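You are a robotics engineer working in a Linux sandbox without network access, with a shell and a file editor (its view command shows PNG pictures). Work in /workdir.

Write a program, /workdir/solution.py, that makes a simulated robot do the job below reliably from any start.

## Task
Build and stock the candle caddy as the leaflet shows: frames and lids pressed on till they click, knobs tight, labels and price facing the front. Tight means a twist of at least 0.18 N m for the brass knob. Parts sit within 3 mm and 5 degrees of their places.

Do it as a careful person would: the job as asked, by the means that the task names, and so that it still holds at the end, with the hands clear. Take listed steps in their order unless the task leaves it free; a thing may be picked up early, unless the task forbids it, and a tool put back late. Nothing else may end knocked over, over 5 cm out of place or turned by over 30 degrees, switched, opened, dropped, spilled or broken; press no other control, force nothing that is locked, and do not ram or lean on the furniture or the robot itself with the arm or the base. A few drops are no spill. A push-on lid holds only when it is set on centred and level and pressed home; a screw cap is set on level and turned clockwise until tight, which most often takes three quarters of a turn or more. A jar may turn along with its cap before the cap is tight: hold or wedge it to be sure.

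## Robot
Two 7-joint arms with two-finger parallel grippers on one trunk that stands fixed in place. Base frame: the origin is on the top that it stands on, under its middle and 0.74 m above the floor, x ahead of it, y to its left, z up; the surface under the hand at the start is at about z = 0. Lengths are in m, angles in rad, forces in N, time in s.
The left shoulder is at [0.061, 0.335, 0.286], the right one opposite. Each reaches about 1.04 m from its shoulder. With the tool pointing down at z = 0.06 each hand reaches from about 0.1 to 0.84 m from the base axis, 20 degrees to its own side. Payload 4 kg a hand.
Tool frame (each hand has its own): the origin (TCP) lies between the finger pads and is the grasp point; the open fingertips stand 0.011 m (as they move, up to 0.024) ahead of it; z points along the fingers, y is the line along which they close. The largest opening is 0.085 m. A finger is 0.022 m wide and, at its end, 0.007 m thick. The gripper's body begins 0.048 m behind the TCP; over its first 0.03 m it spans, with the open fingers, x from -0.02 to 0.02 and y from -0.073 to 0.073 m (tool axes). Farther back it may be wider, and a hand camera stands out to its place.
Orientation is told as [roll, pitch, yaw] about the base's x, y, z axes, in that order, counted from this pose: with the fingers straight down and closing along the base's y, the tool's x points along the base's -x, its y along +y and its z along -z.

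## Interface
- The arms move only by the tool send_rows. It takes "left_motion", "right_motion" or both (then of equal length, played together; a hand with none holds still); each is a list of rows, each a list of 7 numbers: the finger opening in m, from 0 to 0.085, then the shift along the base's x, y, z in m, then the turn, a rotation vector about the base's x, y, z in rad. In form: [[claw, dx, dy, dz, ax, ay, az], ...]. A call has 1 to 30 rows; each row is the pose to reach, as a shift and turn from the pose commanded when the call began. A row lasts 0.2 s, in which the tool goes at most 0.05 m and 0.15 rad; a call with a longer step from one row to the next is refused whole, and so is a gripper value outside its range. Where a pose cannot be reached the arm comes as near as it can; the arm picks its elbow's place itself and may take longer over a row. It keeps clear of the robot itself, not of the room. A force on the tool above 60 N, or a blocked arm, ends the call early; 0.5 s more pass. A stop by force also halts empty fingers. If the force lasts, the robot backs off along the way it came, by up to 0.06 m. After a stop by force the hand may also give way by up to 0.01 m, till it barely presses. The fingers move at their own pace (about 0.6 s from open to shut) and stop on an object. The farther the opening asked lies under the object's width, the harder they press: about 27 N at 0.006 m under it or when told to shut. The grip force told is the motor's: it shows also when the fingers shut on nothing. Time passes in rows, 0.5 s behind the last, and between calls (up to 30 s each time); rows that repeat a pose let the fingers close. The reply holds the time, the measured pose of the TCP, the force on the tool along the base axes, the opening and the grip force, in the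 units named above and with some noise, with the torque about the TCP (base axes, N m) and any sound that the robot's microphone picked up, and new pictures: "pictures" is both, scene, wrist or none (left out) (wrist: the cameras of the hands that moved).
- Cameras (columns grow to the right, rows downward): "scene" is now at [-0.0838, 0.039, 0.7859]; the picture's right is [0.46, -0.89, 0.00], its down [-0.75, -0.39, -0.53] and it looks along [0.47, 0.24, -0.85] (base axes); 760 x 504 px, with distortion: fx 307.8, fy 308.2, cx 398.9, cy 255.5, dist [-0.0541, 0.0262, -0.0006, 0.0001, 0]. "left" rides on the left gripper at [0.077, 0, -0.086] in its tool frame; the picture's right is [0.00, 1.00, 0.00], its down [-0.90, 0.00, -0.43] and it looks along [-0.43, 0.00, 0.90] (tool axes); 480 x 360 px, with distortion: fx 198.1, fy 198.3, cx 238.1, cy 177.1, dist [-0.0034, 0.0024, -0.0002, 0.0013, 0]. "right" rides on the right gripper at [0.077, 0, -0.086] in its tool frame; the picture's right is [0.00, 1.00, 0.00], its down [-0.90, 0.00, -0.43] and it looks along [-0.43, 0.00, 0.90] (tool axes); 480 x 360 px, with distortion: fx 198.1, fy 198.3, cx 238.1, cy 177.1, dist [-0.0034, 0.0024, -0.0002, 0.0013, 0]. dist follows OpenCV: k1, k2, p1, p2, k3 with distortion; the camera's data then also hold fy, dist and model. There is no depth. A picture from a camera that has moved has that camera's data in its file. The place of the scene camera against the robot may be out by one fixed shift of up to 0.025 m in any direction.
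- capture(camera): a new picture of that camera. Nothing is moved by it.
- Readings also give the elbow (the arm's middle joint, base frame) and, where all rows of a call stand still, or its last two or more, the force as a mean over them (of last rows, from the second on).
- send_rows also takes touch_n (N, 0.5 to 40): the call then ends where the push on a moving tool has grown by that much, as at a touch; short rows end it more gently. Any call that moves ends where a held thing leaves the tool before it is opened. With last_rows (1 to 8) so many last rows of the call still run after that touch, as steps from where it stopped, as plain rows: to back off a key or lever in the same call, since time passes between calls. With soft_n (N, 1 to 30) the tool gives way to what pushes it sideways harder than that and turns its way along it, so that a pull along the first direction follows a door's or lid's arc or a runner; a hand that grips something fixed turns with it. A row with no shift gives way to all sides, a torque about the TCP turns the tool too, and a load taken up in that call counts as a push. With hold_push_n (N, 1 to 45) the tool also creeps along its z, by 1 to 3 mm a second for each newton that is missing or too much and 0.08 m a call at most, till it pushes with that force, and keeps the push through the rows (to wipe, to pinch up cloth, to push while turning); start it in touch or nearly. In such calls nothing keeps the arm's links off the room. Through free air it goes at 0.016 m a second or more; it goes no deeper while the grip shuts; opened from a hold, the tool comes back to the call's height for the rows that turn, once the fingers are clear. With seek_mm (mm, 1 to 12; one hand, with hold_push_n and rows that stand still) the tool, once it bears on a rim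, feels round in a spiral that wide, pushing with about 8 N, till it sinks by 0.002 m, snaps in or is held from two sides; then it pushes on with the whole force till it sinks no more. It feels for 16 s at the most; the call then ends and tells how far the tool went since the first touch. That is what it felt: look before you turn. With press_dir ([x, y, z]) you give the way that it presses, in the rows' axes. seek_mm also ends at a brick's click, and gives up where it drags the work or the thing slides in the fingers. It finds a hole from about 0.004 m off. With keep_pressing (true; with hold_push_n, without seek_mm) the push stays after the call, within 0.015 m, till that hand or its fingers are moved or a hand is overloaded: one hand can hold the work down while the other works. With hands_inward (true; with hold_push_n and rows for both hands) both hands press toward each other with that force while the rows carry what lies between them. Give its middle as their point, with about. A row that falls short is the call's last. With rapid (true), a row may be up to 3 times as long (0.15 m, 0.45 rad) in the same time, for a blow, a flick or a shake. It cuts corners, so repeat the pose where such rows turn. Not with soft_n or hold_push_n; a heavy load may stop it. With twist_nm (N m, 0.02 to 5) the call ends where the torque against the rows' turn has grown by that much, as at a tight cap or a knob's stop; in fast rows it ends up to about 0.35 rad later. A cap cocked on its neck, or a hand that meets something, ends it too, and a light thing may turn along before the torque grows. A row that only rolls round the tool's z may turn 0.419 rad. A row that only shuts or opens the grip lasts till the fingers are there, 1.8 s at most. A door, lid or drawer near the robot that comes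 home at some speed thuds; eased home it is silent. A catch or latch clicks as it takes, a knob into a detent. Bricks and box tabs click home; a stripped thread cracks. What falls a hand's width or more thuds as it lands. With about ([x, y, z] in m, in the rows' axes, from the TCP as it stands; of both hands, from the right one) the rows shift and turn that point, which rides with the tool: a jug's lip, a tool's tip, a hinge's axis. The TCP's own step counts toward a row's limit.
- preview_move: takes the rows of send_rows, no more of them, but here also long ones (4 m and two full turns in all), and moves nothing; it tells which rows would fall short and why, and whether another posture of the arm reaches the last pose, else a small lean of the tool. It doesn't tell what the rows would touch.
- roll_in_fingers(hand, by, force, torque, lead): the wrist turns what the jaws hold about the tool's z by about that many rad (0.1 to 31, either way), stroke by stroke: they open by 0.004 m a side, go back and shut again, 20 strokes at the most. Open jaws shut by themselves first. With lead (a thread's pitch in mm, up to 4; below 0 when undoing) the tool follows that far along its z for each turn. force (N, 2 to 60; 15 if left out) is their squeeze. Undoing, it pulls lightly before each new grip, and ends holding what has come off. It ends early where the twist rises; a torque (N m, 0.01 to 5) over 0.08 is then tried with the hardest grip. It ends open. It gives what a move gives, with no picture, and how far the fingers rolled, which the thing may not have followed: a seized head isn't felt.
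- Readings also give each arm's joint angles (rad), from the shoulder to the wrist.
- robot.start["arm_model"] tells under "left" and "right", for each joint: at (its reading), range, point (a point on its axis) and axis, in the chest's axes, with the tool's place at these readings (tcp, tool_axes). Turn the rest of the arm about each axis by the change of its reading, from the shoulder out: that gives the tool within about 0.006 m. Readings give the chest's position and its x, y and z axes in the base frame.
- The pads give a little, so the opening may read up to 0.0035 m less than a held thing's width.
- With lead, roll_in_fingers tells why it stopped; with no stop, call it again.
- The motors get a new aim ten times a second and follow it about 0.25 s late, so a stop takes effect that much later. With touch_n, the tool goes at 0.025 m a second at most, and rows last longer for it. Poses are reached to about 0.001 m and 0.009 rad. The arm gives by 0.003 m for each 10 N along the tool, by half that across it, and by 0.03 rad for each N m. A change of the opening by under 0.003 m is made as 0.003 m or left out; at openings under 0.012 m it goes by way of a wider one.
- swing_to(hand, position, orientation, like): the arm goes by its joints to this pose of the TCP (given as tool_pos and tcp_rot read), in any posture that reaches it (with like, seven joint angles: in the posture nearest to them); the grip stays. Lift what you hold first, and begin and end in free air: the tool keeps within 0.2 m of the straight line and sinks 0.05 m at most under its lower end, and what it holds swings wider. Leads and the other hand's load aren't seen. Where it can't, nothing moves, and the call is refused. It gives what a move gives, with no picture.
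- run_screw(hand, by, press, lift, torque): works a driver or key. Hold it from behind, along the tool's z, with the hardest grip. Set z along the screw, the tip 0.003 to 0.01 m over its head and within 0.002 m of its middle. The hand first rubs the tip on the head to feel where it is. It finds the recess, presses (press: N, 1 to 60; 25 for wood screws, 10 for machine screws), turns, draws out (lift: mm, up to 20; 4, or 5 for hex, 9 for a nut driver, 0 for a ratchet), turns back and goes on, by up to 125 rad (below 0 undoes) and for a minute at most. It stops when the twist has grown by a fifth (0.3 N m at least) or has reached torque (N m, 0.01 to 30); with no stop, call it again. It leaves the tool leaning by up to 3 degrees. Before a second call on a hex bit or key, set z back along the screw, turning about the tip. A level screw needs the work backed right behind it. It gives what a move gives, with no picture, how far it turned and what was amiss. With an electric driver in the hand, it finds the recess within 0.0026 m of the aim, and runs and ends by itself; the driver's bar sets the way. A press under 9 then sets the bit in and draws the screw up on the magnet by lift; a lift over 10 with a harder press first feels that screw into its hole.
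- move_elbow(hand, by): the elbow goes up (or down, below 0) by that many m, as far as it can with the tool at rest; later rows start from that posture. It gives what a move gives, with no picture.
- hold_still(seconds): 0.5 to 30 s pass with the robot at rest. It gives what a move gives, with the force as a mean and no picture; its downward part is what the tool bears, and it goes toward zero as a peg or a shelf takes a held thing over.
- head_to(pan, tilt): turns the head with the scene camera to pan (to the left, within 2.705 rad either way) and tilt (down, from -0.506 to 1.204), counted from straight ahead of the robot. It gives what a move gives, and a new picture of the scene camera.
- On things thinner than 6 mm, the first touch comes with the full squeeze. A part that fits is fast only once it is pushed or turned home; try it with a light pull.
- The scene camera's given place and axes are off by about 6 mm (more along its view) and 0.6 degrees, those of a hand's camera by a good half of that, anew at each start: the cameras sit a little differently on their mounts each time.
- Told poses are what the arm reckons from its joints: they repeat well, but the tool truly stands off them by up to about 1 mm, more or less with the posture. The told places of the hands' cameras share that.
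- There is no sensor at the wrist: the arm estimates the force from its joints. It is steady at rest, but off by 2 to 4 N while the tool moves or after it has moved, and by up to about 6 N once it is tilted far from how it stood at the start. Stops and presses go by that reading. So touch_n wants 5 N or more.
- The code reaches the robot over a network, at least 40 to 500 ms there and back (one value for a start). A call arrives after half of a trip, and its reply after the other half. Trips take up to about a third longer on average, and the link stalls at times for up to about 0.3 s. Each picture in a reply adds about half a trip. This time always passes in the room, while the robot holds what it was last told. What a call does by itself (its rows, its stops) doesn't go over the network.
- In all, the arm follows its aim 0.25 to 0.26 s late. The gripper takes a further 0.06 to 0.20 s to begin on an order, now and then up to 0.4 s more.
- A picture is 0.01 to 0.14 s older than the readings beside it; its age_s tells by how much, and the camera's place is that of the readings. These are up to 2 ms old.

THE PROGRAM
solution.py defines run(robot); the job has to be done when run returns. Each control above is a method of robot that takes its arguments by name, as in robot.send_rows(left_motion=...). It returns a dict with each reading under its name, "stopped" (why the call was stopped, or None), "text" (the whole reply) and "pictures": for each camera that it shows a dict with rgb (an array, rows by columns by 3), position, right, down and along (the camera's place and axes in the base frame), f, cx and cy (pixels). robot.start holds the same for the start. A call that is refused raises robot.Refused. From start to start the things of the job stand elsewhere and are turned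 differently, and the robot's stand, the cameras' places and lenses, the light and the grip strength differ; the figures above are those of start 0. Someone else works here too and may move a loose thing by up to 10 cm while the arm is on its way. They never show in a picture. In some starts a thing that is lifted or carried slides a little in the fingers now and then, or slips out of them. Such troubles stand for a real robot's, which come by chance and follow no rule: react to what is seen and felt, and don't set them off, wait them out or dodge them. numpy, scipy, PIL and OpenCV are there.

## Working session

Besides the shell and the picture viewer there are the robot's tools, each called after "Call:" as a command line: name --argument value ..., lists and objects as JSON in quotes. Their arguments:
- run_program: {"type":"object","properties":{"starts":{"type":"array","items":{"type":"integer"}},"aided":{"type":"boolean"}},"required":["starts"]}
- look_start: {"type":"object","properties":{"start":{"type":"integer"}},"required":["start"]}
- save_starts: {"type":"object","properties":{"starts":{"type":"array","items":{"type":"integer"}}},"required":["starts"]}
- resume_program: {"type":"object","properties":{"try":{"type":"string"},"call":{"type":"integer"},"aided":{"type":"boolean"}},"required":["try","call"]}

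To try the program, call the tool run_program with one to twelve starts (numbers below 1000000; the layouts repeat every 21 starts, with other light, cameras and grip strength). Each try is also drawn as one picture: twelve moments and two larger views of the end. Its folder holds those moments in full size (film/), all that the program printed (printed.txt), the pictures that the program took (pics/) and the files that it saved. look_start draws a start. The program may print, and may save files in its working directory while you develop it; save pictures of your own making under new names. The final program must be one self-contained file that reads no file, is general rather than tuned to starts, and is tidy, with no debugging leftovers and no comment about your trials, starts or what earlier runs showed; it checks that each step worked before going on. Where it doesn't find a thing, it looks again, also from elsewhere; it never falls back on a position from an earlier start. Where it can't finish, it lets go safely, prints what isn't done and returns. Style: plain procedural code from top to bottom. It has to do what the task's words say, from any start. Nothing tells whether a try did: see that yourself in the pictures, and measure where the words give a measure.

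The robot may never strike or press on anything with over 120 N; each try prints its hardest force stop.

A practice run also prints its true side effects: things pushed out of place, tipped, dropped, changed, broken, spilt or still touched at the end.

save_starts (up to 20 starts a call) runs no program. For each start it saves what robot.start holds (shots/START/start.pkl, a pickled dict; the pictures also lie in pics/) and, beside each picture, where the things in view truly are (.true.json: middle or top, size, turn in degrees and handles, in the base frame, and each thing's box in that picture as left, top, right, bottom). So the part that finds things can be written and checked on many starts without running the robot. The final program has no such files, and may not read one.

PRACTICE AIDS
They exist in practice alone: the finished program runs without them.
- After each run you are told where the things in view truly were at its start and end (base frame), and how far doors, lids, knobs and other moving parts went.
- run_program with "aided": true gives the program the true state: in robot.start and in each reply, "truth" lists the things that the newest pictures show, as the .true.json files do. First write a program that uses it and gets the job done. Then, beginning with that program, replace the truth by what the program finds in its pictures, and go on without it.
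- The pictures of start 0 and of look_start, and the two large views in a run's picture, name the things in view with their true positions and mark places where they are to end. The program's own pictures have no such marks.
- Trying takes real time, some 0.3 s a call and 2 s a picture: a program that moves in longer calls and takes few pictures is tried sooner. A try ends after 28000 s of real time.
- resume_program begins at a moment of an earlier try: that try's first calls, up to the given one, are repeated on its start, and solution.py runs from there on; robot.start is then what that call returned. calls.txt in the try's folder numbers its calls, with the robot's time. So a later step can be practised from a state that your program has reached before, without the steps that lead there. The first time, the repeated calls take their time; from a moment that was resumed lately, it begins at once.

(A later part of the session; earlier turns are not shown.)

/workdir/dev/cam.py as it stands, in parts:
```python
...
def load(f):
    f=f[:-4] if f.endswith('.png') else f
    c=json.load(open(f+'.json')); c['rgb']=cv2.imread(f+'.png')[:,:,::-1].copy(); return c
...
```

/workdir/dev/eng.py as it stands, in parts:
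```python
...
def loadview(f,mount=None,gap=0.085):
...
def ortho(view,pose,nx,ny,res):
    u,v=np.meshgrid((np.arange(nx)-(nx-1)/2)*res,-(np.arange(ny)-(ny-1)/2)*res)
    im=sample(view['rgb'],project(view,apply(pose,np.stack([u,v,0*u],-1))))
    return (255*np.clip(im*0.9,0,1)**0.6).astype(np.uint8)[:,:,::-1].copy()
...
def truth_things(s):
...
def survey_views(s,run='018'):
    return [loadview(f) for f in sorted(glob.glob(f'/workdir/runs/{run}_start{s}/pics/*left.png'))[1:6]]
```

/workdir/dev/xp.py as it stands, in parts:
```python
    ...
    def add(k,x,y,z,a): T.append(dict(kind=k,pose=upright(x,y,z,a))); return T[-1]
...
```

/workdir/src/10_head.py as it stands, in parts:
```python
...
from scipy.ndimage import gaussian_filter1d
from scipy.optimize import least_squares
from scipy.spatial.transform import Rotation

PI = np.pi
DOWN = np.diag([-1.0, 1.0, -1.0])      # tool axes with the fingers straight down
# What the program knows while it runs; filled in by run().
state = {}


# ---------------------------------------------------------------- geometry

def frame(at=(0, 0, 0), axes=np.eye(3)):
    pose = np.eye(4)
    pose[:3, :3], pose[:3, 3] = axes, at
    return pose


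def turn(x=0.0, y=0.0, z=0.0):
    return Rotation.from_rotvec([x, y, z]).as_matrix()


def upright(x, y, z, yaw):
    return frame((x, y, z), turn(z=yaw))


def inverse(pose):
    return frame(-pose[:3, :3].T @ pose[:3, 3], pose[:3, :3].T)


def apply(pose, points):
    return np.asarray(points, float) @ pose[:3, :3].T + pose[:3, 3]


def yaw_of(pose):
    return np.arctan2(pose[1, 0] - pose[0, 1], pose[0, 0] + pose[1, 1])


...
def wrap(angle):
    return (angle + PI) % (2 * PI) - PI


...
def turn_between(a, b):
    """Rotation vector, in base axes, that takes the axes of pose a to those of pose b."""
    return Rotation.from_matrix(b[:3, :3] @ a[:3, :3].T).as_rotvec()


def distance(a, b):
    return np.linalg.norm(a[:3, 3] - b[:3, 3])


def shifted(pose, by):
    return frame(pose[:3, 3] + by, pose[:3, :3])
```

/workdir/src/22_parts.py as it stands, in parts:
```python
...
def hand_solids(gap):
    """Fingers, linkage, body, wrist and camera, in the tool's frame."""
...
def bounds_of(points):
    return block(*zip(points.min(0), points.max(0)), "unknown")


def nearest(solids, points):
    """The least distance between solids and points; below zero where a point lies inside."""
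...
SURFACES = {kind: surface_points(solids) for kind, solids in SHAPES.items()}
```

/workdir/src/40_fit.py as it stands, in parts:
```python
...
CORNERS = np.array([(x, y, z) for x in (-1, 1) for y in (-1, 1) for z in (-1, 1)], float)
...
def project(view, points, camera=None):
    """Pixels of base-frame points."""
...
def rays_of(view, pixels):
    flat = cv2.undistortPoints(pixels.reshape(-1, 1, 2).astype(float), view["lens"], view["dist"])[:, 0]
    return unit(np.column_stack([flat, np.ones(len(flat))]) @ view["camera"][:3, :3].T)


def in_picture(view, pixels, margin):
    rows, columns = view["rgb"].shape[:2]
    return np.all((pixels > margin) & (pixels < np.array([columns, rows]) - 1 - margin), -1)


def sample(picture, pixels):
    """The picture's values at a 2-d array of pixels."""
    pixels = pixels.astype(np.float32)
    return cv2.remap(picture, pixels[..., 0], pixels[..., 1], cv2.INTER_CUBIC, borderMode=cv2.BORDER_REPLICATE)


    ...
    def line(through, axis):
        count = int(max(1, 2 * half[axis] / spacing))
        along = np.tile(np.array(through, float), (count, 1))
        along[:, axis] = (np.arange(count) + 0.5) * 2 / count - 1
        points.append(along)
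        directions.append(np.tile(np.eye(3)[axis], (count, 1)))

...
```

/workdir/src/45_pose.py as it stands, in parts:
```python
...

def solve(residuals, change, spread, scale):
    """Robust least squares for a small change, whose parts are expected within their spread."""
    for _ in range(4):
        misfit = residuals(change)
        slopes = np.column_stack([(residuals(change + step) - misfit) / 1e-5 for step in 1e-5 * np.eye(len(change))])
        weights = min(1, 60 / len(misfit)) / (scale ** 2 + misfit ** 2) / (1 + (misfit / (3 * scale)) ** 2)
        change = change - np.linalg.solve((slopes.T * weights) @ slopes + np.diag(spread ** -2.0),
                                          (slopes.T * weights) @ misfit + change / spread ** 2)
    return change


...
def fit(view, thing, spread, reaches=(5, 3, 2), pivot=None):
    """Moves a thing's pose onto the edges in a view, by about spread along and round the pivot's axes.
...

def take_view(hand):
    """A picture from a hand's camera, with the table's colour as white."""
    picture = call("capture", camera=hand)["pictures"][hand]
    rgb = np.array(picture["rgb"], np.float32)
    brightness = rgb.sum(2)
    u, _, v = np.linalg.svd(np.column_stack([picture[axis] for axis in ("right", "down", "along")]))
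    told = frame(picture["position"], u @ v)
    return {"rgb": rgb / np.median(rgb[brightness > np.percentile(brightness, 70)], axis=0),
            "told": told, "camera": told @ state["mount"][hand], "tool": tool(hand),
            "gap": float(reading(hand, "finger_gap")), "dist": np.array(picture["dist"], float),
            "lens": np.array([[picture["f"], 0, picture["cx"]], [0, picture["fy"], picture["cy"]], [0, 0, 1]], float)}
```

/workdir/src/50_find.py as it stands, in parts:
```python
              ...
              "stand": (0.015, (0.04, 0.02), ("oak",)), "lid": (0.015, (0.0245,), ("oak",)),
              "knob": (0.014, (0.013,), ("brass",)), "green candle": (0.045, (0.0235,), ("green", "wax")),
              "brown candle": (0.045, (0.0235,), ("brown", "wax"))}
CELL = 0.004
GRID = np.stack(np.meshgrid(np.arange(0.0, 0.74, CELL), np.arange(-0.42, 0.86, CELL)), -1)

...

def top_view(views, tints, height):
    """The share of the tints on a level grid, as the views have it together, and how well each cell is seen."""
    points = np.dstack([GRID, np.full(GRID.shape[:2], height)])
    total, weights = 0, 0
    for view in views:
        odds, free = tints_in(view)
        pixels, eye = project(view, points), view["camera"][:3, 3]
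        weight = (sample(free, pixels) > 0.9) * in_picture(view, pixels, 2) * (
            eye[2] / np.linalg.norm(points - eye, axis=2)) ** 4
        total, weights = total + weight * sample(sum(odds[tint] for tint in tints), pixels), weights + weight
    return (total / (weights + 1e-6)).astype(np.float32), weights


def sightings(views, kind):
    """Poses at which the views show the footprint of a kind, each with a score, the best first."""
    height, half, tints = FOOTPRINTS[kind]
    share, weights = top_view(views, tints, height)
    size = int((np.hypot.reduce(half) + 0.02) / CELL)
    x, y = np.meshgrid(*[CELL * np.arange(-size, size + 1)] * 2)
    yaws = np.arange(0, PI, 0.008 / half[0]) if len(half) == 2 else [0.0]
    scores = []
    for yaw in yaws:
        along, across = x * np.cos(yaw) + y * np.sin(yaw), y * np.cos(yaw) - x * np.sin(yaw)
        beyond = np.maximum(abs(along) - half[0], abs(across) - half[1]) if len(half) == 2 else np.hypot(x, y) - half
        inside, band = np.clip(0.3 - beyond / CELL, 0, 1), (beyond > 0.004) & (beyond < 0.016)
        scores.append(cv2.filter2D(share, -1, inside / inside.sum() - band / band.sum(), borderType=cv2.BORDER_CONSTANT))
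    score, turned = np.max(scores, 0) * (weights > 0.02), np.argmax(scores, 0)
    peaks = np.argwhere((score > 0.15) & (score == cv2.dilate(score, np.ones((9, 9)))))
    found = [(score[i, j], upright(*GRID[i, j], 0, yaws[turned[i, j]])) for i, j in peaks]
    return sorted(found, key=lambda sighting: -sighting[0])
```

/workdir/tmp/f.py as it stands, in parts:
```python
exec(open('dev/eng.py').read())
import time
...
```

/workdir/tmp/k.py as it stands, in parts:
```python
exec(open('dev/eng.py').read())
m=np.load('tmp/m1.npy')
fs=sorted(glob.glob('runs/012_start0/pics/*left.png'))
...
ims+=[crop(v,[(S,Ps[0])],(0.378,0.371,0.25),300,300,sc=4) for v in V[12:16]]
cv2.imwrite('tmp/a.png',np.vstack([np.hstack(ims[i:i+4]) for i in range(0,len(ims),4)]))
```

```bash
cd /workdir && cat > tmp/f2.py <<'EOF'
exec(open('dev/eng.py').read())
ims=[]
for s in range(10):
    T=truth_things(s); v=survey_views(s)[0]
    P=upright(0.2,0.62,0,0); im=ortho(v,P,280,280,0.0022)
    for x in(0.06,0.16,0.26): u=int((x-0.2)/0.0022+139.5); cv2.line(im,(u,0),(u,280),(0,0,255))
    for y in(0.4,0.8): u=int(-(y-0.62)/0.0022+139.5); cv2.line(im,(0,u),(280,u),(255,0,0))
    cv2.putText(im,str(s),(3,14),0,0.5,(0,0,0)); ims.append(im)
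cv2.imwrite('tmp/a.png',np.vstack([np.hstack(ims[i:i+5]) for i in(0,5)]))
EOF
python3 tmp/f2.py
```

```text
(no output)
```

View /workdir/tmp/a.png

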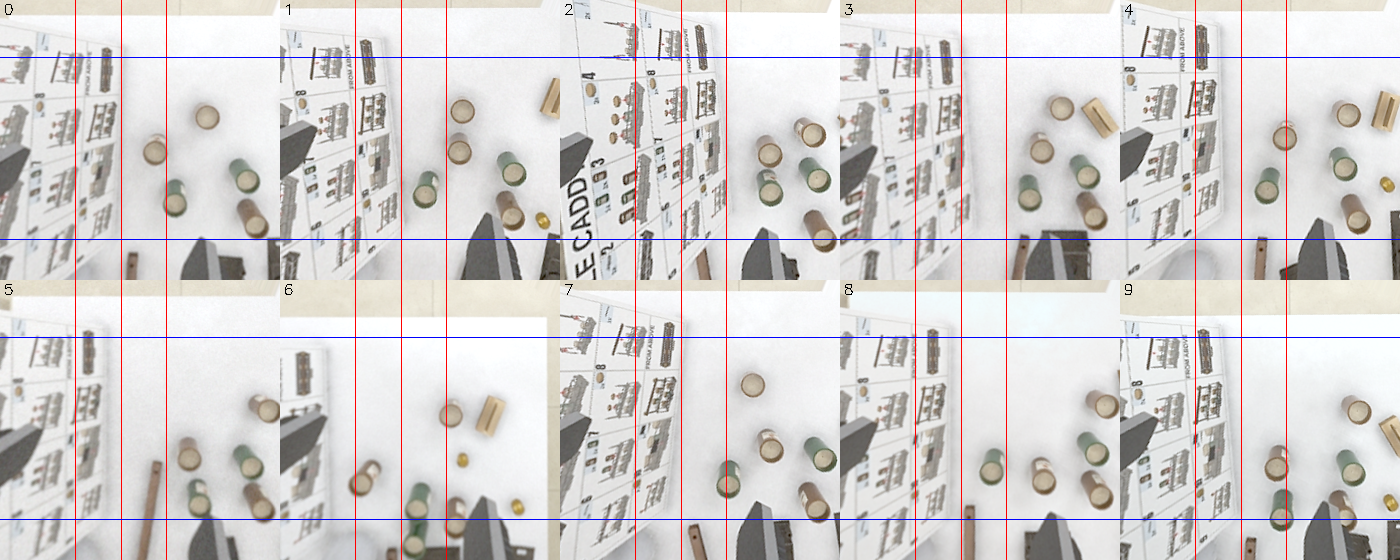

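```bash
cd /workdir
cat > tmp/l.py <<'EOF'
exec(open('dev/eng.py').read())
m=np.load('tmp/m1.npy')
T=[t for t in truth_things(0) if 'candle' in t['kind']]
R=[]
for f in sorted(glob.glob('runs/00[6789]_start0/pics/*left.png')+glob.glob('runs/01[27]_start0/pics/*left.png')):
    v=loadview(f,m)
    for t in T:
        e=apply(inverse(t['pose']),v['camera'][:3,3]); d=np.linalg.norm(e)
        if d<0.3 and e[1]<-0.03 and in_picture(v,project(v,t['pose'][:3,3]),20):
            state['things']=[]
            P,q,n=fit(v,t,(0.002,0.002,1e-5,1e-5,1e-5,1e-5))
            if q>0.7: R.append((d,f,v,t,P,e))
R.sort(key=lambda r:r[0]); ims=[]
for d,f,v,t,P,e in R[:12]:
    th,z=np.meshgrid(np.radians(np.arange(-120,120,0.5))-PI/2,np.arange(0.062,0,-0.0004))
    im=sample(v['rgb'],project(v,apply(P,np.stack([0.0235*np.cos(th),0.0235*np.sin(th),z],-1))))
    im=(255*np.clip(im*0.9,0,1)).astype(np.uint8)[:,:,::-1].copy()
    for a in range(-120,121,20): cv2.line(im,(240+2*a,0),(240+2*a,6 if a else 20),(0,0,255))
    for zz in range(0,62,10): cv2.line(im,(0,int((62-zz)/0.4)),(8,int((62-zz)/0.4)),(0,0,255))
    cv2.putText(im,f'{d:.2f} az {np.degrees(np.arctan2(e[0],-e[1])):.0f} el {np.degrees(np.arctan2(e[2]-0.03,np.hypot(*e[:2]))):.0f}',(10,150),0,0.45,(255,0,0)); ims.append(im)
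cv2.imwrite('tmp/a.png',np.vstack([np.hstack(ims[i:i+3]) for i in range(0,len(ims)-2,3)]))
EOF
python3 tmp/l.py
```

```text
(no output)
```

View /workdir/tmp/a.png

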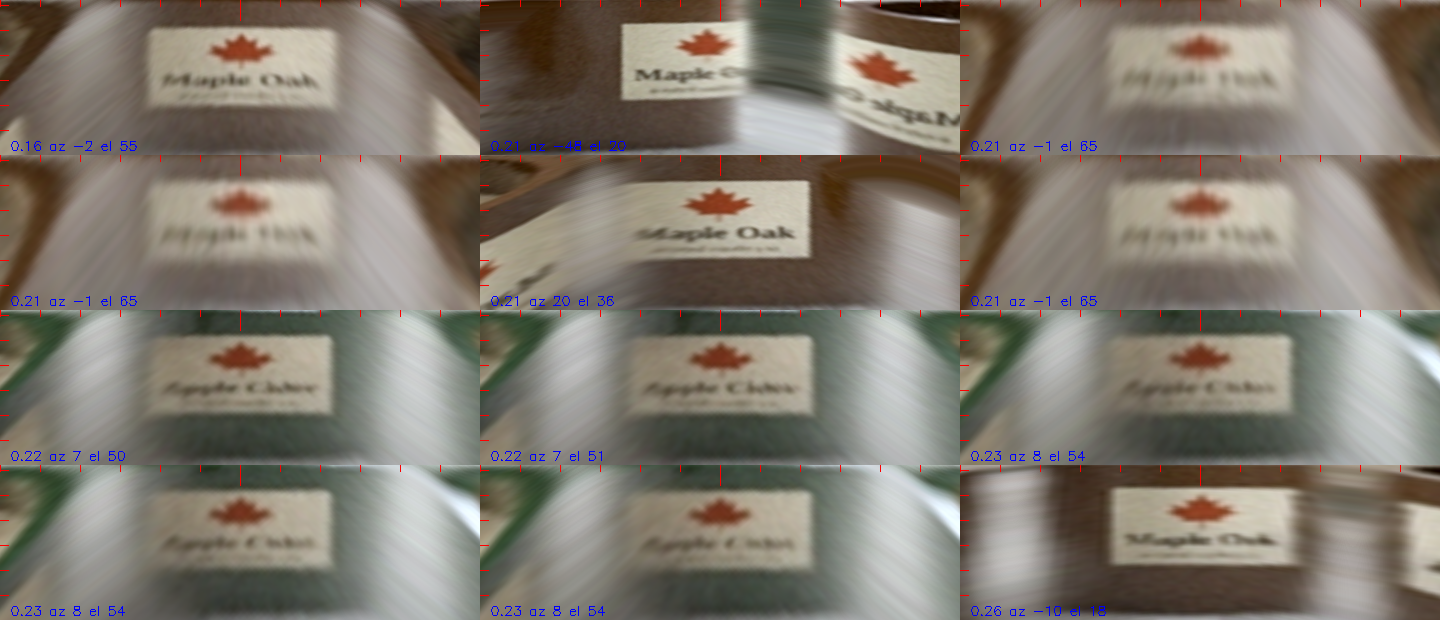

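```bash
cd /workdir
python3 - <<'EOF'
s=open('src/10_head.py').read()
s=s.replace('''state = {}

''','''state = {}


class Mishap(Exception):
    """Something went wrong; the step has to be begun again."""

''')
s=s.replace('''def shifted(pose, by):
    return frame(pose[:3, 3] + by, pose[:3, :3])
''','''def apart(a, b):
    """The level distance between two poses."""
    return np.linalg.norm(a[:2, 3] - b[:2, 3])


def shifted(pose, by):
    return frame(pose[:3, 3] + by, pose[:3, :3])


def above(pose, height):
    return shifted(pose, (0, 0, height))


def around(count):
    return np.arange(count) * 2 * PI / count
''')
s=s.replace("from scipy.optimize import least_squares\n","")
open('src/10_head.py','w').write(s)
s=open('dev/eng.py').read()
s="from scipy.optimize import least_squares\n"+s
open('dev/eng.py','w').write(s)
EOF
cat > src/30_arms.py <<'EOF'

# ---------------------------------------------------------------- moving the arms

HANDS = ("left", "right")
UPPER_ARM, FOREARM, WRIST_TO_TOOL = 0.42, 0.314, 0.31
OPEN = 0.085
CLEAR_HEIGHT = 0.38                    # a hand this high passes over everything on the table
TOUCH = 6


def call(control, **arguments):
    """Uses one of the robot's controls and keeps its readings."""
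    try:
        reply = getattr(state["robot"], control)(**arguments)
    except state["robot"].Refused as refusal:
        raise Mishap(f"{control} was refused: {refusal}") from None
    state["readings"].update(reply)
    state["heard"] += str(reply.get("heard", ""))
    load = state["load"]
    if load:
        put(load["thing"], tool(load["hand"]) @ load["held"])
    return reply


def put(thing, pose):
    """Notes a thing's new pose; what stands in or on it goes along."""
    for other in state["things"]:
        if other["support"] is thing:
            put(other, pose @ inverse(thing["pose"]) @ other["pose"])
    thing["pose"] = pose


def reading(hand, name):
    return np.array(state["readings"][hand + "_" + name], float)


def tool(hand):
    return frame(reading(hand, "tool_pos"), Rotation.from_euler("xyz", reading(hand, "tcp_rot")).as_matrix() @ DOWN)


def pointing(at, heading, lean=0.0):
    """A tool pose with the camera on the side of heading; the hand leans to that side by lean."""
    return frame(at, turn(z=heading + PI) @ turn(y=-lean) @ DOWN)


def bearing_of(hand, at):
    return np.arctan2(*(np.array(at[:2]) - state["shoulder"][hand][:2])[::-1])


def posture(hand, pose):
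    """The joint angles for a tool pose with the elbow up, or None if that is out of easy reach."""
    wrist = pose[:3, 3] - WRIST_TO_TOOL * pose[:3, 2] - state["shoulder"][hand]
    reach = np.linalg.norm(wrist)
    if not 0.255 < reach < 0.712:
        return None
    bearing = np.arctan2(wrist[1], wrist[0])
    elbow = np.arccos((reach ** 2 - UPPER_ARM ** 2 - FOREARM ** 2) / (2 * UPPER_ARM * FOREARM))
    slope = np.arccos(wrist[2] / reach) + np.arccos((reach ** 2 + FOREARM ** 2 - UPPER_ARM ** 2) / (2 * reach * FOREARM))
    local = (turn(z=bearing) @ turn(y=slope)).T @ pose[:3, :3]
    twist, bend = np.arctan2(local[1, 2], local[0, 2]), np.arccos(local[2, 2])
    roll = np.arctan2(-local[2, 1], local[2, 0])
    if not (0.25 < bend < 1.95 and abs(roll) < 2.85 and abs(twist) < PI / 2):
        return None
    mirror = 1 if hand == "left" else -1
    return np.array([-mirror * bearing, slope - elbow, 0, elbow, mirror * twist, bend, mirror * roll])


def follow(hand, poses, gap=None, **options):
    """Sends the tool through poses, one row each. Returns whether a touch ended the move."""
    state["gap"][hand] = state["gap"][hand] if gap is None else gap
    for first in range(0, len(poses), 21):
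        aim, some = state["aim"][hand], poses[first:first + 21]
        rows = [[float(v) for v in (state["gap"][hand], *(pose[:3, 3] - aim[:3, 3]), *turn_between(aim, pose))]
                for pose in some]
        stopped = call("send_rows", **{hand + "_motion": rows}, **options)["stopped"]
        now, pressing = tool(hand), "hold_push_n" in options
        astray = distance(now, some[-1]) > 0.005 or np.linalg.norm(turn_between(now, some[-1])) > 0.04
        state["aim"][hand] = now if stopped or astray or pressing else some[-1]
        if state["load"] and not holding():
            raise Mishap(f"the {state['load']['thing']['kind']} has slipped out")
        if stopped and "touch_n" in options:
            return True
        if (stopped or astray) and not pressing:
            raise Mishap(stopped or f"the {hand} hand fell short")
    return False


def holding():
    load = state["load"]
    return bool(load) and reading(load["hand"], "finger_gap") > load["width"] - 0.005


def line(start, goal, step=0.04):
    """Poses on the straight way from start to goal."""
    rotation = turn_between(start, goal)
    count = int(max(distance(start, goal) / step, np.linalg.norm(rotation) / 0.13)) + 1
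    return [frame(start[:3, 3] + share * (goal[:3, 3] - start[:3, 3]), turn(*(share * rotation)) @ start[:3, :3])
            for share in np.arange(1, count + 1) / count]


def glide(hand, goal, step=0.04, **options):
    return follow(hand, line(state["aim"][hand], goal, step), **options)


def settle(hand, goal):
    """Brings the tool to goal and trims what the arm misses it by."""
    glide(hand, goal, 0.015)
    for _ in range(3):
        miss = goal[:3, 3] - tool(hand)[:3, 3]
        if np.linalg.norm(miss[:2]) < 0.0004:
            break
        glide(hand, shifted(state["aim"][hand], miss * (0.8, 0.8, 0)))


def feel_down(hand, by):
    """Lowers the tool till it touches something. Returns whether it did."""
    return glide(hand, above(state["aim"][hand], -by), touch_n=TOUCH)


def set_gap(hand, gap):
    """Opens or shuts the fingers; returns the opening that they come to."""
    follow(hand, [state["aim"][hand]], gap)
    return float(reading(hand, "finger_gap"))


def polar(hand, pose):
    """Radius, bearing and height of a tool pose round its shoulder, and its roll, pitch and yaw."""
    x, y, _ = pose[:3, 3] - state["shoulder"][hand]
    angles = Rotation.from_matrix(pose[:3, :3] @ DOWN).as_euler("xyz")
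    joints = posture(hand, pose)
    roll = (reading(hand, "joint angles") if joints is None else joints)[6] * (1 if hand == "left" else -1)
    middle = np.arctan2(y, x) - PI - roll
    return np.array([np.hypot(x, y), np.arctan2(y, x), pose[2, 3], *angles[:2], middle + wrap(angles[2] - middle)])


def pose_at(hand, corner):
    radius, bearing, height, *angles = corner
    at = state["shoulder"][hand][:2] + radius * np.array([np.cos(bearing), np.sin(bearing)])
    return frame((*at, height), Rotation.from_euler("xyz", angles).as_matrix() @ DOWN)


def arc(hand, corners):
    """Poses along a path given by polar corners."""
    poses = []
    for a, b in zip(corners, corners[1:]):
        length = np.linalg.norm((b - a)[:3] * (1, max(a[0], b[0]), 1))
        count = int(np.ceil(max(length / 0.04, np.linalg.norm((b - a)[3:]) / 0.12) - 0.01))
        poses += [pose_at(hand, corner) for corner in np.linspace(a, b, count + 1)[1:]]
    return poses


def rests_on(thing, other):
    """Whether a thing is the other, or stands in or on it."""
    return thing is not None and (thing is other or rests_on(thing["support"], other))


def obstacles(but=None):
    """Points on the fixtures and on all things but one and what that carries."""
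    return np.vstack([state["fixtures"]] + [apply(thing["pose"], SURFACES[thing["kind"]])
                                            for thing in state["things"] if not rests_on(thing, but)])


def clearance(solids, pose, points):
    """The room between points and solids that ride on a tool at pose."""
    local = apply(inverse(pose), points)
    corners = np.vstack([apply(solid["pose"], CORNERS * solid["half"]) for solid in solids])
    close = np.all((local > corners.min(0) - 0.05) & (local < corners.max(0) + 0.05), axis=1)
    return min(nearest(solids, local[close]), 0.05)


def route(hand, start, goal):
    """The shortest clear way up, round and down to goal, or None."""
    load = state["load"]
    solids = hand_solids(load["width"] if load else state["gap"][hand])
    points = obstacles(load and load["thing"])
    if load:
        box = bounds_of(SURFACES[load["thing"]["kind"]])
        solids.append(dict(box, pose=load["held"] @ box["pose"]))
    a, b = polar(hand, start), polar(hand, goal)
    rooms = [clearance(solids, pose, points) for pose in (start, goal)]
    for margin in (0.03, 0.015):
        for height in np.arange(max(a[2], b[2]), 0.56, 0.03):
            for most, least in ((1, 0), (0.52, 0.28), (0.42, 0.36), (0.3, 0.2)):
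                up, down = (np.r_[np.clip(end[0], least, most), end[1], height, end[3:]] for end in (a, b))
                poses = arc(hand, [a, up, down, b])
                joints = [posture(hand, pose) for pose in poses[2:]]
                if any(angles is None for angles in joints) or np.abs(np.diff(joints, axis=0)).max(initial=0) > 1:
                    continue
                if all(clearance(solids, pose, points) > min([margin] + [
                        room - 0.002 + 0.15 * apart(pose, end) for room, end in zip(rooms, (start, goal))])
                       for pose in poses):
                    return poses or [goal]
    return None


def swing(hand, goal):
    """Lifts the empty hand clear and takes it by its joints to a high pose, with the elbow up."""
    now = polar(hand, state["aim"][hand])
    if now[2] < CLEAR_HEIGHT - 0.01:
        clear = pose_at(hand, np.r_[np.clip(now[0], 0.25, 0.45), now[1], CLEAR_HEIGHT, now[3:]])
        follow(hand, route(hand, state["aim"][hand], clear) or line(state["aim"][hand], clear))
    stopped = call("swing_to", hand=hand, position=goal[:3, 3].tolist(), like=posture(hand, goal).tolist(),
                   orientation=Rotation.from_matrix(goal[:3, :3] @ DOWN).as_euler("xyz").tolist())["stopped"]
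    state["aim"][hand] = tool(hand)
    if stopped:
        raise Mishap(stopped)


def park(hand):
    """Raises an arm out of the other's way."""
    if hand not in state["parked"]:
        bearing = 0.0 if hand == "right" else 1.0
        at = state["shoulder"][hand][:2] + 0.36 * np.array([np.cos(bearing), np.sin(bearing)])
        swing(hand, pointing((*at, 0.66), bearing, -0.6))
        state["parked"].add(hand)


def travel(hand, goal, gap=None):
    """Takes a hand to goal, clear of everything, while the other is parked."""
    park(HANDS[hand == "left"])
    state["gap"][hand] = state["gap"][hand] if gap is None else gap
    poses = None if hand in state["parked"] else route(hand, state["aim"][hand], goal)
    if not state["load"] and (poses is None or (abs(reading(hand, "joint angles")[2]) > 0.6 and len(poses) > 5)):
        end = polar(hand, goal)
        high = pose_at(hand, np.r_[np.clip(end[0], 0.3, 0.42), end[1], max(end[2], CLEAR_HEIGHT), 0, 0, end[5]])
        if posture(hand, high) is None:
            high = pointing(high[:3, 3], end[1])
        state["parked"].discard(hand)
        swing(hand, high)
        poses = route(hand, state["aim"][hand], goal)
    if poses is None:
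        raise Mishap(f"the {hand} hand has no clear way")
    follow(hand, poses)
EOF
python3 - <<'EOF'
s=open('/workdir/src/45_pose.py').read()
s=s[:s.index('def take_view')]+'''def take_view(hand):
    """A picture from a hand's camera at rest, with the table's colour as white."""
    call("hold_still", seconds=0.5)
    picture = call("capture", camera=hand)["pictures"][hand]
    u, _, v = np.linalg.svd(np.column_stack([picture[axis] for axis in ("right", "down", "along")]))
    told = frame(picture["position"], u @ v)
    view = {"rgb": np.array(picture["rgb"], np.float32), "told": told, "camera": told @ state["mount"][hand],
            "tool": tool(hand), "gap": float(reading(hand, "finger_gap")), "dist": np.array(picture["dist"], float),
            "lens": np.array([[picture["f"], 0, picture["cx"]], [0, picture["fy"], picture["cy"]], [0, 0, 1]], float)}
    return whiten(view)


def whiten(view):
    rows, columns = view["rgb"].shape[:2]
    pixels = np.stack(np.meshgrid(np.arange(0, columns, 6), np.arange(0, rows, 6)), -1).reshape(-1, 2)
    rays, eye = rays_of(view, pixels), view["camera"][:3, 3]
    x, y, _ = (eye - rays * eye[2] / np.minimum(rays[:, 2:], -1e-3)).T
    table = (x > 0.05) & (x < 0.6) & (y > -0.3) & (y < 0.78)
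    colours = view["rgb"][pixels[:, 1], pixels[:, 0]][table | (table.mean() < 0.15)]
    brightness = colours.sum(1)
    return dict(view, rgb=view["rgb"] / np.median(colours[brightness >= np.percentile(brightness, 78)], axis=0))
'''
s=s.replace("def solve(residuals, change, spread, scale):","def solve(residuals, change, spread, scale, worth=60):").replace('''    """Robust least squares for a small change, whose parts are expected within their spread."""''','''    """Robust least squares for a small change, whose parts are expected within their spread.

    Neighbouring edges err alike, so all residuals together count as worth independent ones."""''').replace("min(1, 60 / len(misfit))","min(1, worth / len(misfit))")
open('/workdir/src/45_pose.py','w').write(s)
s=open('/workdir/src/50_find.py').read()
s=s.replace('''"knob": (0.014, (0.013,), ("brass",)), "green candle": (0.045, (0.0235,), ("green", "wax")),
              "brown candle": (0.045, (0.0235,), ("brown", "wax"))}''','''"knob": (0.014, (0.013,), ("brass",)), "candle": (0.045, (0.0235,), ("brown", "green", "wax"))}''')
s=s.replace('''def top_view(views, tints, height):
    """The share of the tints on a level grid, as the views have it together, and how well each cell is seen."""
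    points = np.dstack([GRID, np.full(GRID.shape[:2], height)])
''','''def share_at(views, tints, points):
    """The share of the tints at a 2-d array of points, as the views have it together, and how well each is seen."""
''').replace("share, weights = top_view(views, tints, height)","share, weights = share_at(views, tints, np.dstack([GRID, np.full(GRID.shape[:2], height)]))")
s+='''

def mean_share(views, tints, pose, x, y, z):
    """The share of the tints in a box, given by its ranges in a thing's frame."""
    points = np.stack(np.meshgrid(*(np.linspace(*span, 5) for span in (x, y, z))), -1).reshape(5, -1, 3)
    share, weights = share_at(views, tints, apply(pose, points))
    return (share * weights).sum() / (weights.sum() + 1e-6)


def family(kind):
    return kind.split()[-1]


def identify(views, name, pose):
    """The kind of a sighting, and its pose with the base's sign holder to the front."""
    if name == "candle":
        green, brown = (mean_share(views, (tint,), pose, (-0.018, 0.018), (-0.018, 0.018), (0.005, 0.05))
                        for tint in ("green", "brown"))
        return ("green candle" if green > 0.6 * brown else "brown candle"), pose
    if name == "base":
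        pose = max((pose @ frame((0, shift, 0), turn(z=flip)) for flip in (0, PI) for shift in (-0.004, 0, 0.004)),
                   key=lambda p: mean_share(views, ("iron",), p, (-0.025, 0.025), (-0.062, -0.056), (0.01, 0.016))
                   - mean_share(views, ("iron",), p, (-0.025, 0.025), (0.056, 0.062), (0.01, 0.016))
                   - abs(apart(p, pose)))
    return name, pose


def taken(pose, things):
    """Whether one of the things stands at a place."""
    return any(nearest([bounds_of(SURFACES[thing["kind"]])],
                       apply(inverse(thing["pose"]), [(*pose[:2, 3], 0.01)])) < 0.008 for thing in things)


def spot(views, kind, known):
    """The sightings of a kind that none of the known things explains, the best first."""
    poses = []
    for score, pose in sightings(views, family(kind)):
        if score > LEAST_SCORE[family(kind)] and not taken(pose, known):
            seen, pose = identify(views, family(kind), pose)
            if seen == kind:
                poses.append(pose)
    return poses
'''
s=s.replace('CELL = 0.004\n','LEAST_SCORE = {"base": 0.55, "tier": 0.55, "bar": 0.45, "rack": 0.45, "stand": 0.45, "lid": 0.6, "knob": 0.4,\n               "candle": 0.45}\nCELL = 0.004\n')
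open('/workdir/src/50_find.py','w').write(s)
EOF
cat > tmp/f.py <<'EOF'
exec(open('dev/eng.py').read())
import time
CNT={'base':1,'tier':1,'bar':1,'rack':1,'lid':5,'stand':1,'knob':2,'green candle':2,'brown candle':3}
for s in range(10):
    T=truth_things(s); V=[whiten(dict(v,rgb=v['raw'])) for v in survey_views(s)]; t=time.time(); out=[]; known=[]
    for k in CNT:
        F=spot(V,k,known); o=[]
        for P in F:
            d,x=min([(apart(P,x['pose']),x) for x in T if x['kind']==k],key=lambda a:a[0]) 
            o.append(f"{1000*d:.0f}"+(f"/{np.degrees(wrap(yaw_of(P)-yaw_of(x['pose']))):.0f}" if k in('base','tier','bar','rack','stand') else ''))
            if 'candle' in k: o[-1]+=':%.2f,%.2f'%tuple(mean_share(V, (tint,), P, (-0.018, 0.018), (-0.018, 0.018), (0.005, 0.05)) for tint in ("green", "brown"))
        known+=[dict(kind=k,pose=P) for P in F[:CNT[k]]]
        out.append(k[:5]+' '+' '.join(o)+('' if len(F)==CNT[k] else ' ***'))
    print(s,f'{time.time()-t:.1f}s',' | '.join(out))
EOF
python3 tmp/f.py
```

```text
0 1.4s base 11/1 | tier 6/0 | bar 4/-179 | rack 6/-0 | lid 8 4 4 135 109 | stand 8/4 | knob 6 8 | green 9:0.30,0.02 7:0.24,0.02 | brown 8:0.01,0.19 9:0.01,0.24 6:0.01,0.29
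1 1.5s base 12/1 | tier 11/0 | bar 11/180 | rack 11/4 39/4 *** | lid 12 10 9 67 102 | stand 10/2 | knob 11 8 | green 5:0.29,0.04 6:0.22,0.02 | brown 9:0.00,0.19 8:0.01,0.19 9:0.00,0.32
2 1.6s base 7/1 | tier 4/0 | bar 5/1 | rack 6/2 | lid 1 2 3 107 105 | stand 2/-4 | knob 2 1 | green 3:0.34,0.02 1:0.31,0.02 | brown 4:0.01,0.20 2:0.01,0.28 1:0.01,0.15
3 1.7s base 7/-0 | tier 1/1 | bar 2/180 | rack 1/2 | lid 1 3 3 145 140 | stand 4/0 | knob 1 3 | green 5:0.22,0.03 1:0.28,0.03 | brown 4:0.01,0.18 1:0.01,0.22 4:0.01,0.28
4 1.6s base 2/-2 | tier 6/2 | bar 2/1 | rack 5/1 | lid 3 4 108 77 6 | stand 4/6 | knob 2 6 | green 8:0.39,0.03 9:0.27,0.01 | brown 7:0.00,0.23 1:0.00,0.31 3:0.01,0.17
5 1.7s base 11/-1 | tier 5/-1 | bar 6/-2 | rack 4/-3 | lid 9 8 8 150 112 | stand 8/5 | knob 8 10 | green 8:0.20,0.03 8:0.37,0.02 539:0.54,0.01 *** | brown 8:0.01,0.18 4:0.01,0.16 8:0.01,0.28
6 1.6s base 2/-2 | tier 2/-2 | bar 1/-179 | rack 3/-3 | lid 5 3 141 146 5 | stand 4/1 | knob 0 4 | green 4:0.35,0.04 *** | brown 3:0.00,0.17 7:0.01,0.33 6:0.01,0.35
7 1.6s base 5/2 | tier 7/1 | bar 6/0 | rack 7/2 | lid 6 5 82 6 87 | stand 7/-2 | knob 6 5 | green 8:0.34,0.03 4:0.31,0.02 | brown 4:0.00,0.22 8:0.00,0.22 6:0.01,0.29
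8 1.6s base 6/-0 | tier 1/0 | bar 1/-0 | rack 3/-0 | lid 4 3 147 1 142 | stand 2/2 | knob 2 3 | green 2:0.15,0.05 4:0.28,0.04 | brown 2:0.00,0.28 2:0.00,0.43 3:0.01,0.23
9 1.5s base 3/1 | tier 4/1 | bar 1/1 | rack 10/-1 | lid 9 7 7 139 223 | stand 7/6 | knob 4 5 | green 5:0.23,0.03 *** | brown 1:0.00,0.17 4:0.00,0.28 ***
```

```bash
cd /workdir; ls -la . src dev; wc -l src/*.py; cat dev/mk.sh
```

```text
.:
total 76
drwxr-xr-x 10 agent agent  4096 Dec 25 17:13 .
drwxr-xr-x 22 root  root   4096 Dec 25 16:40 ..
drwxr-xr-x  2 agent agent  4096 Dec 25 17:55 __pycache__
drwxr-xr-x  2 agent agent  4096 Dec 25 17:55 dev
drwxr-xr-x  2 agent agent  4096 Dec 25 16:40 pics
drwxr-xr-x 28 agent agent  4096 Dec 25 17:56 runs
drwxr-xr-x 22 agent agent  4096 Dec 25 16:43 shots
-rw-r--r--  1 agent agent 32097 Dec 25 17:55 solution.py
drwxr-xr-x  2 agent agent  4096 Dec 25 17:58 src
drwxr-xr-x  3 agent agent  4096 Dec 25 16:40 start0
drwxr-xr-x  2 agent agent  4096 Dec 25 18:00 tmp

dev:
total 72
drwxr-xr-x  2 agent agent 4096 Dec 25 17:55 .
drwxr-xr-x 10 agent agent 4096 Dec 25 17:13 ..
-rw-r--r--  1 agent agent 3461 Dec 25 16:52 base.py
-rw-r--r--  1 agent agent 1668 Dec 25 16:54 cam.py
-rw-r--r--  1 agent agent 6677 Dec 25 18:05 eng.py
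-rw-r--r--  1 agent agent 1912 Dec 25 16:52 ex1.py
-rw-r--r--  1 agent agent 2480 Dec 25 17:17 ex2.py
-rw-r--r--  1 agent agent 1960 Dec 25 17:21 ex3.py
-rw-r--r--  1 agent agent 1964 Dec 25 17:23 ex4.py
-rw-r--r--  1 agent agent 1145 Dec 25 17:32 ex5.py
-rw-r--r--  1 agent agent 1478 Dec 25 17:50 ex6.py
-rw-r--r--  1 agent agent  595 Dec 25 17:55 ex7.py
-rw-r--r--  1 agent agent 1076 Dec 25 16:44 kin.py
-rwxr-xr-x  1 agent agent  207 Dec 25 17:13 mk.sh
-rw-r--r--  1 agent agent  576 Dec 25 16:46 mont.py
-rw-r--r--  1 agent agent 4436 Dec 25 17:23 xp.py

src:
total 60
drwxr-xr-x  2 agent agent  4096 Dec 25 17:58 .
drwxr-xr-x 10 agent agent  4096 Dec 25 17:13 ..
-rw-r--r--  1 agent agent  1841 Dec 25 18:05 10_head.py
-rw-r--r--  1 agent agent  1535 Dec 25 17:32 20_solids.py
-rw-r--r--  1 agent agent  5394 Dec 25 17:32 22_parts.py
-rw-r--r--  1 agent agent 10350 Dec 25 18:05 30_arms.py
-rw-r--r--  1 agent agent  9510 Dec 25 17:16 40_fit.py
-rw-r--r--  1 agent agent  3528 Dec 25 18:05 45_pose.py
-rw-r--r--  1 agent agent  6107 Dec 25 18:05 50_find.py
   83 src/10_head.py
   33 src/20_solids.py
  104 src/22_parts.py
  233 src/30_arms.py
  174 src/40_fit.py
   65 src/45_pose.py
  106 src/50_find.py
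  798 total
#!/bin/bash
# mk.sh [experiment file]: builds solution.py
cd /workdir
if [ -n "$1" ]; then cat src/[1-8]*.py dev/xp.py $1 > solution.py; else cat src/*.py > solution.py; fi
python3 -m py_compile solution.py
```

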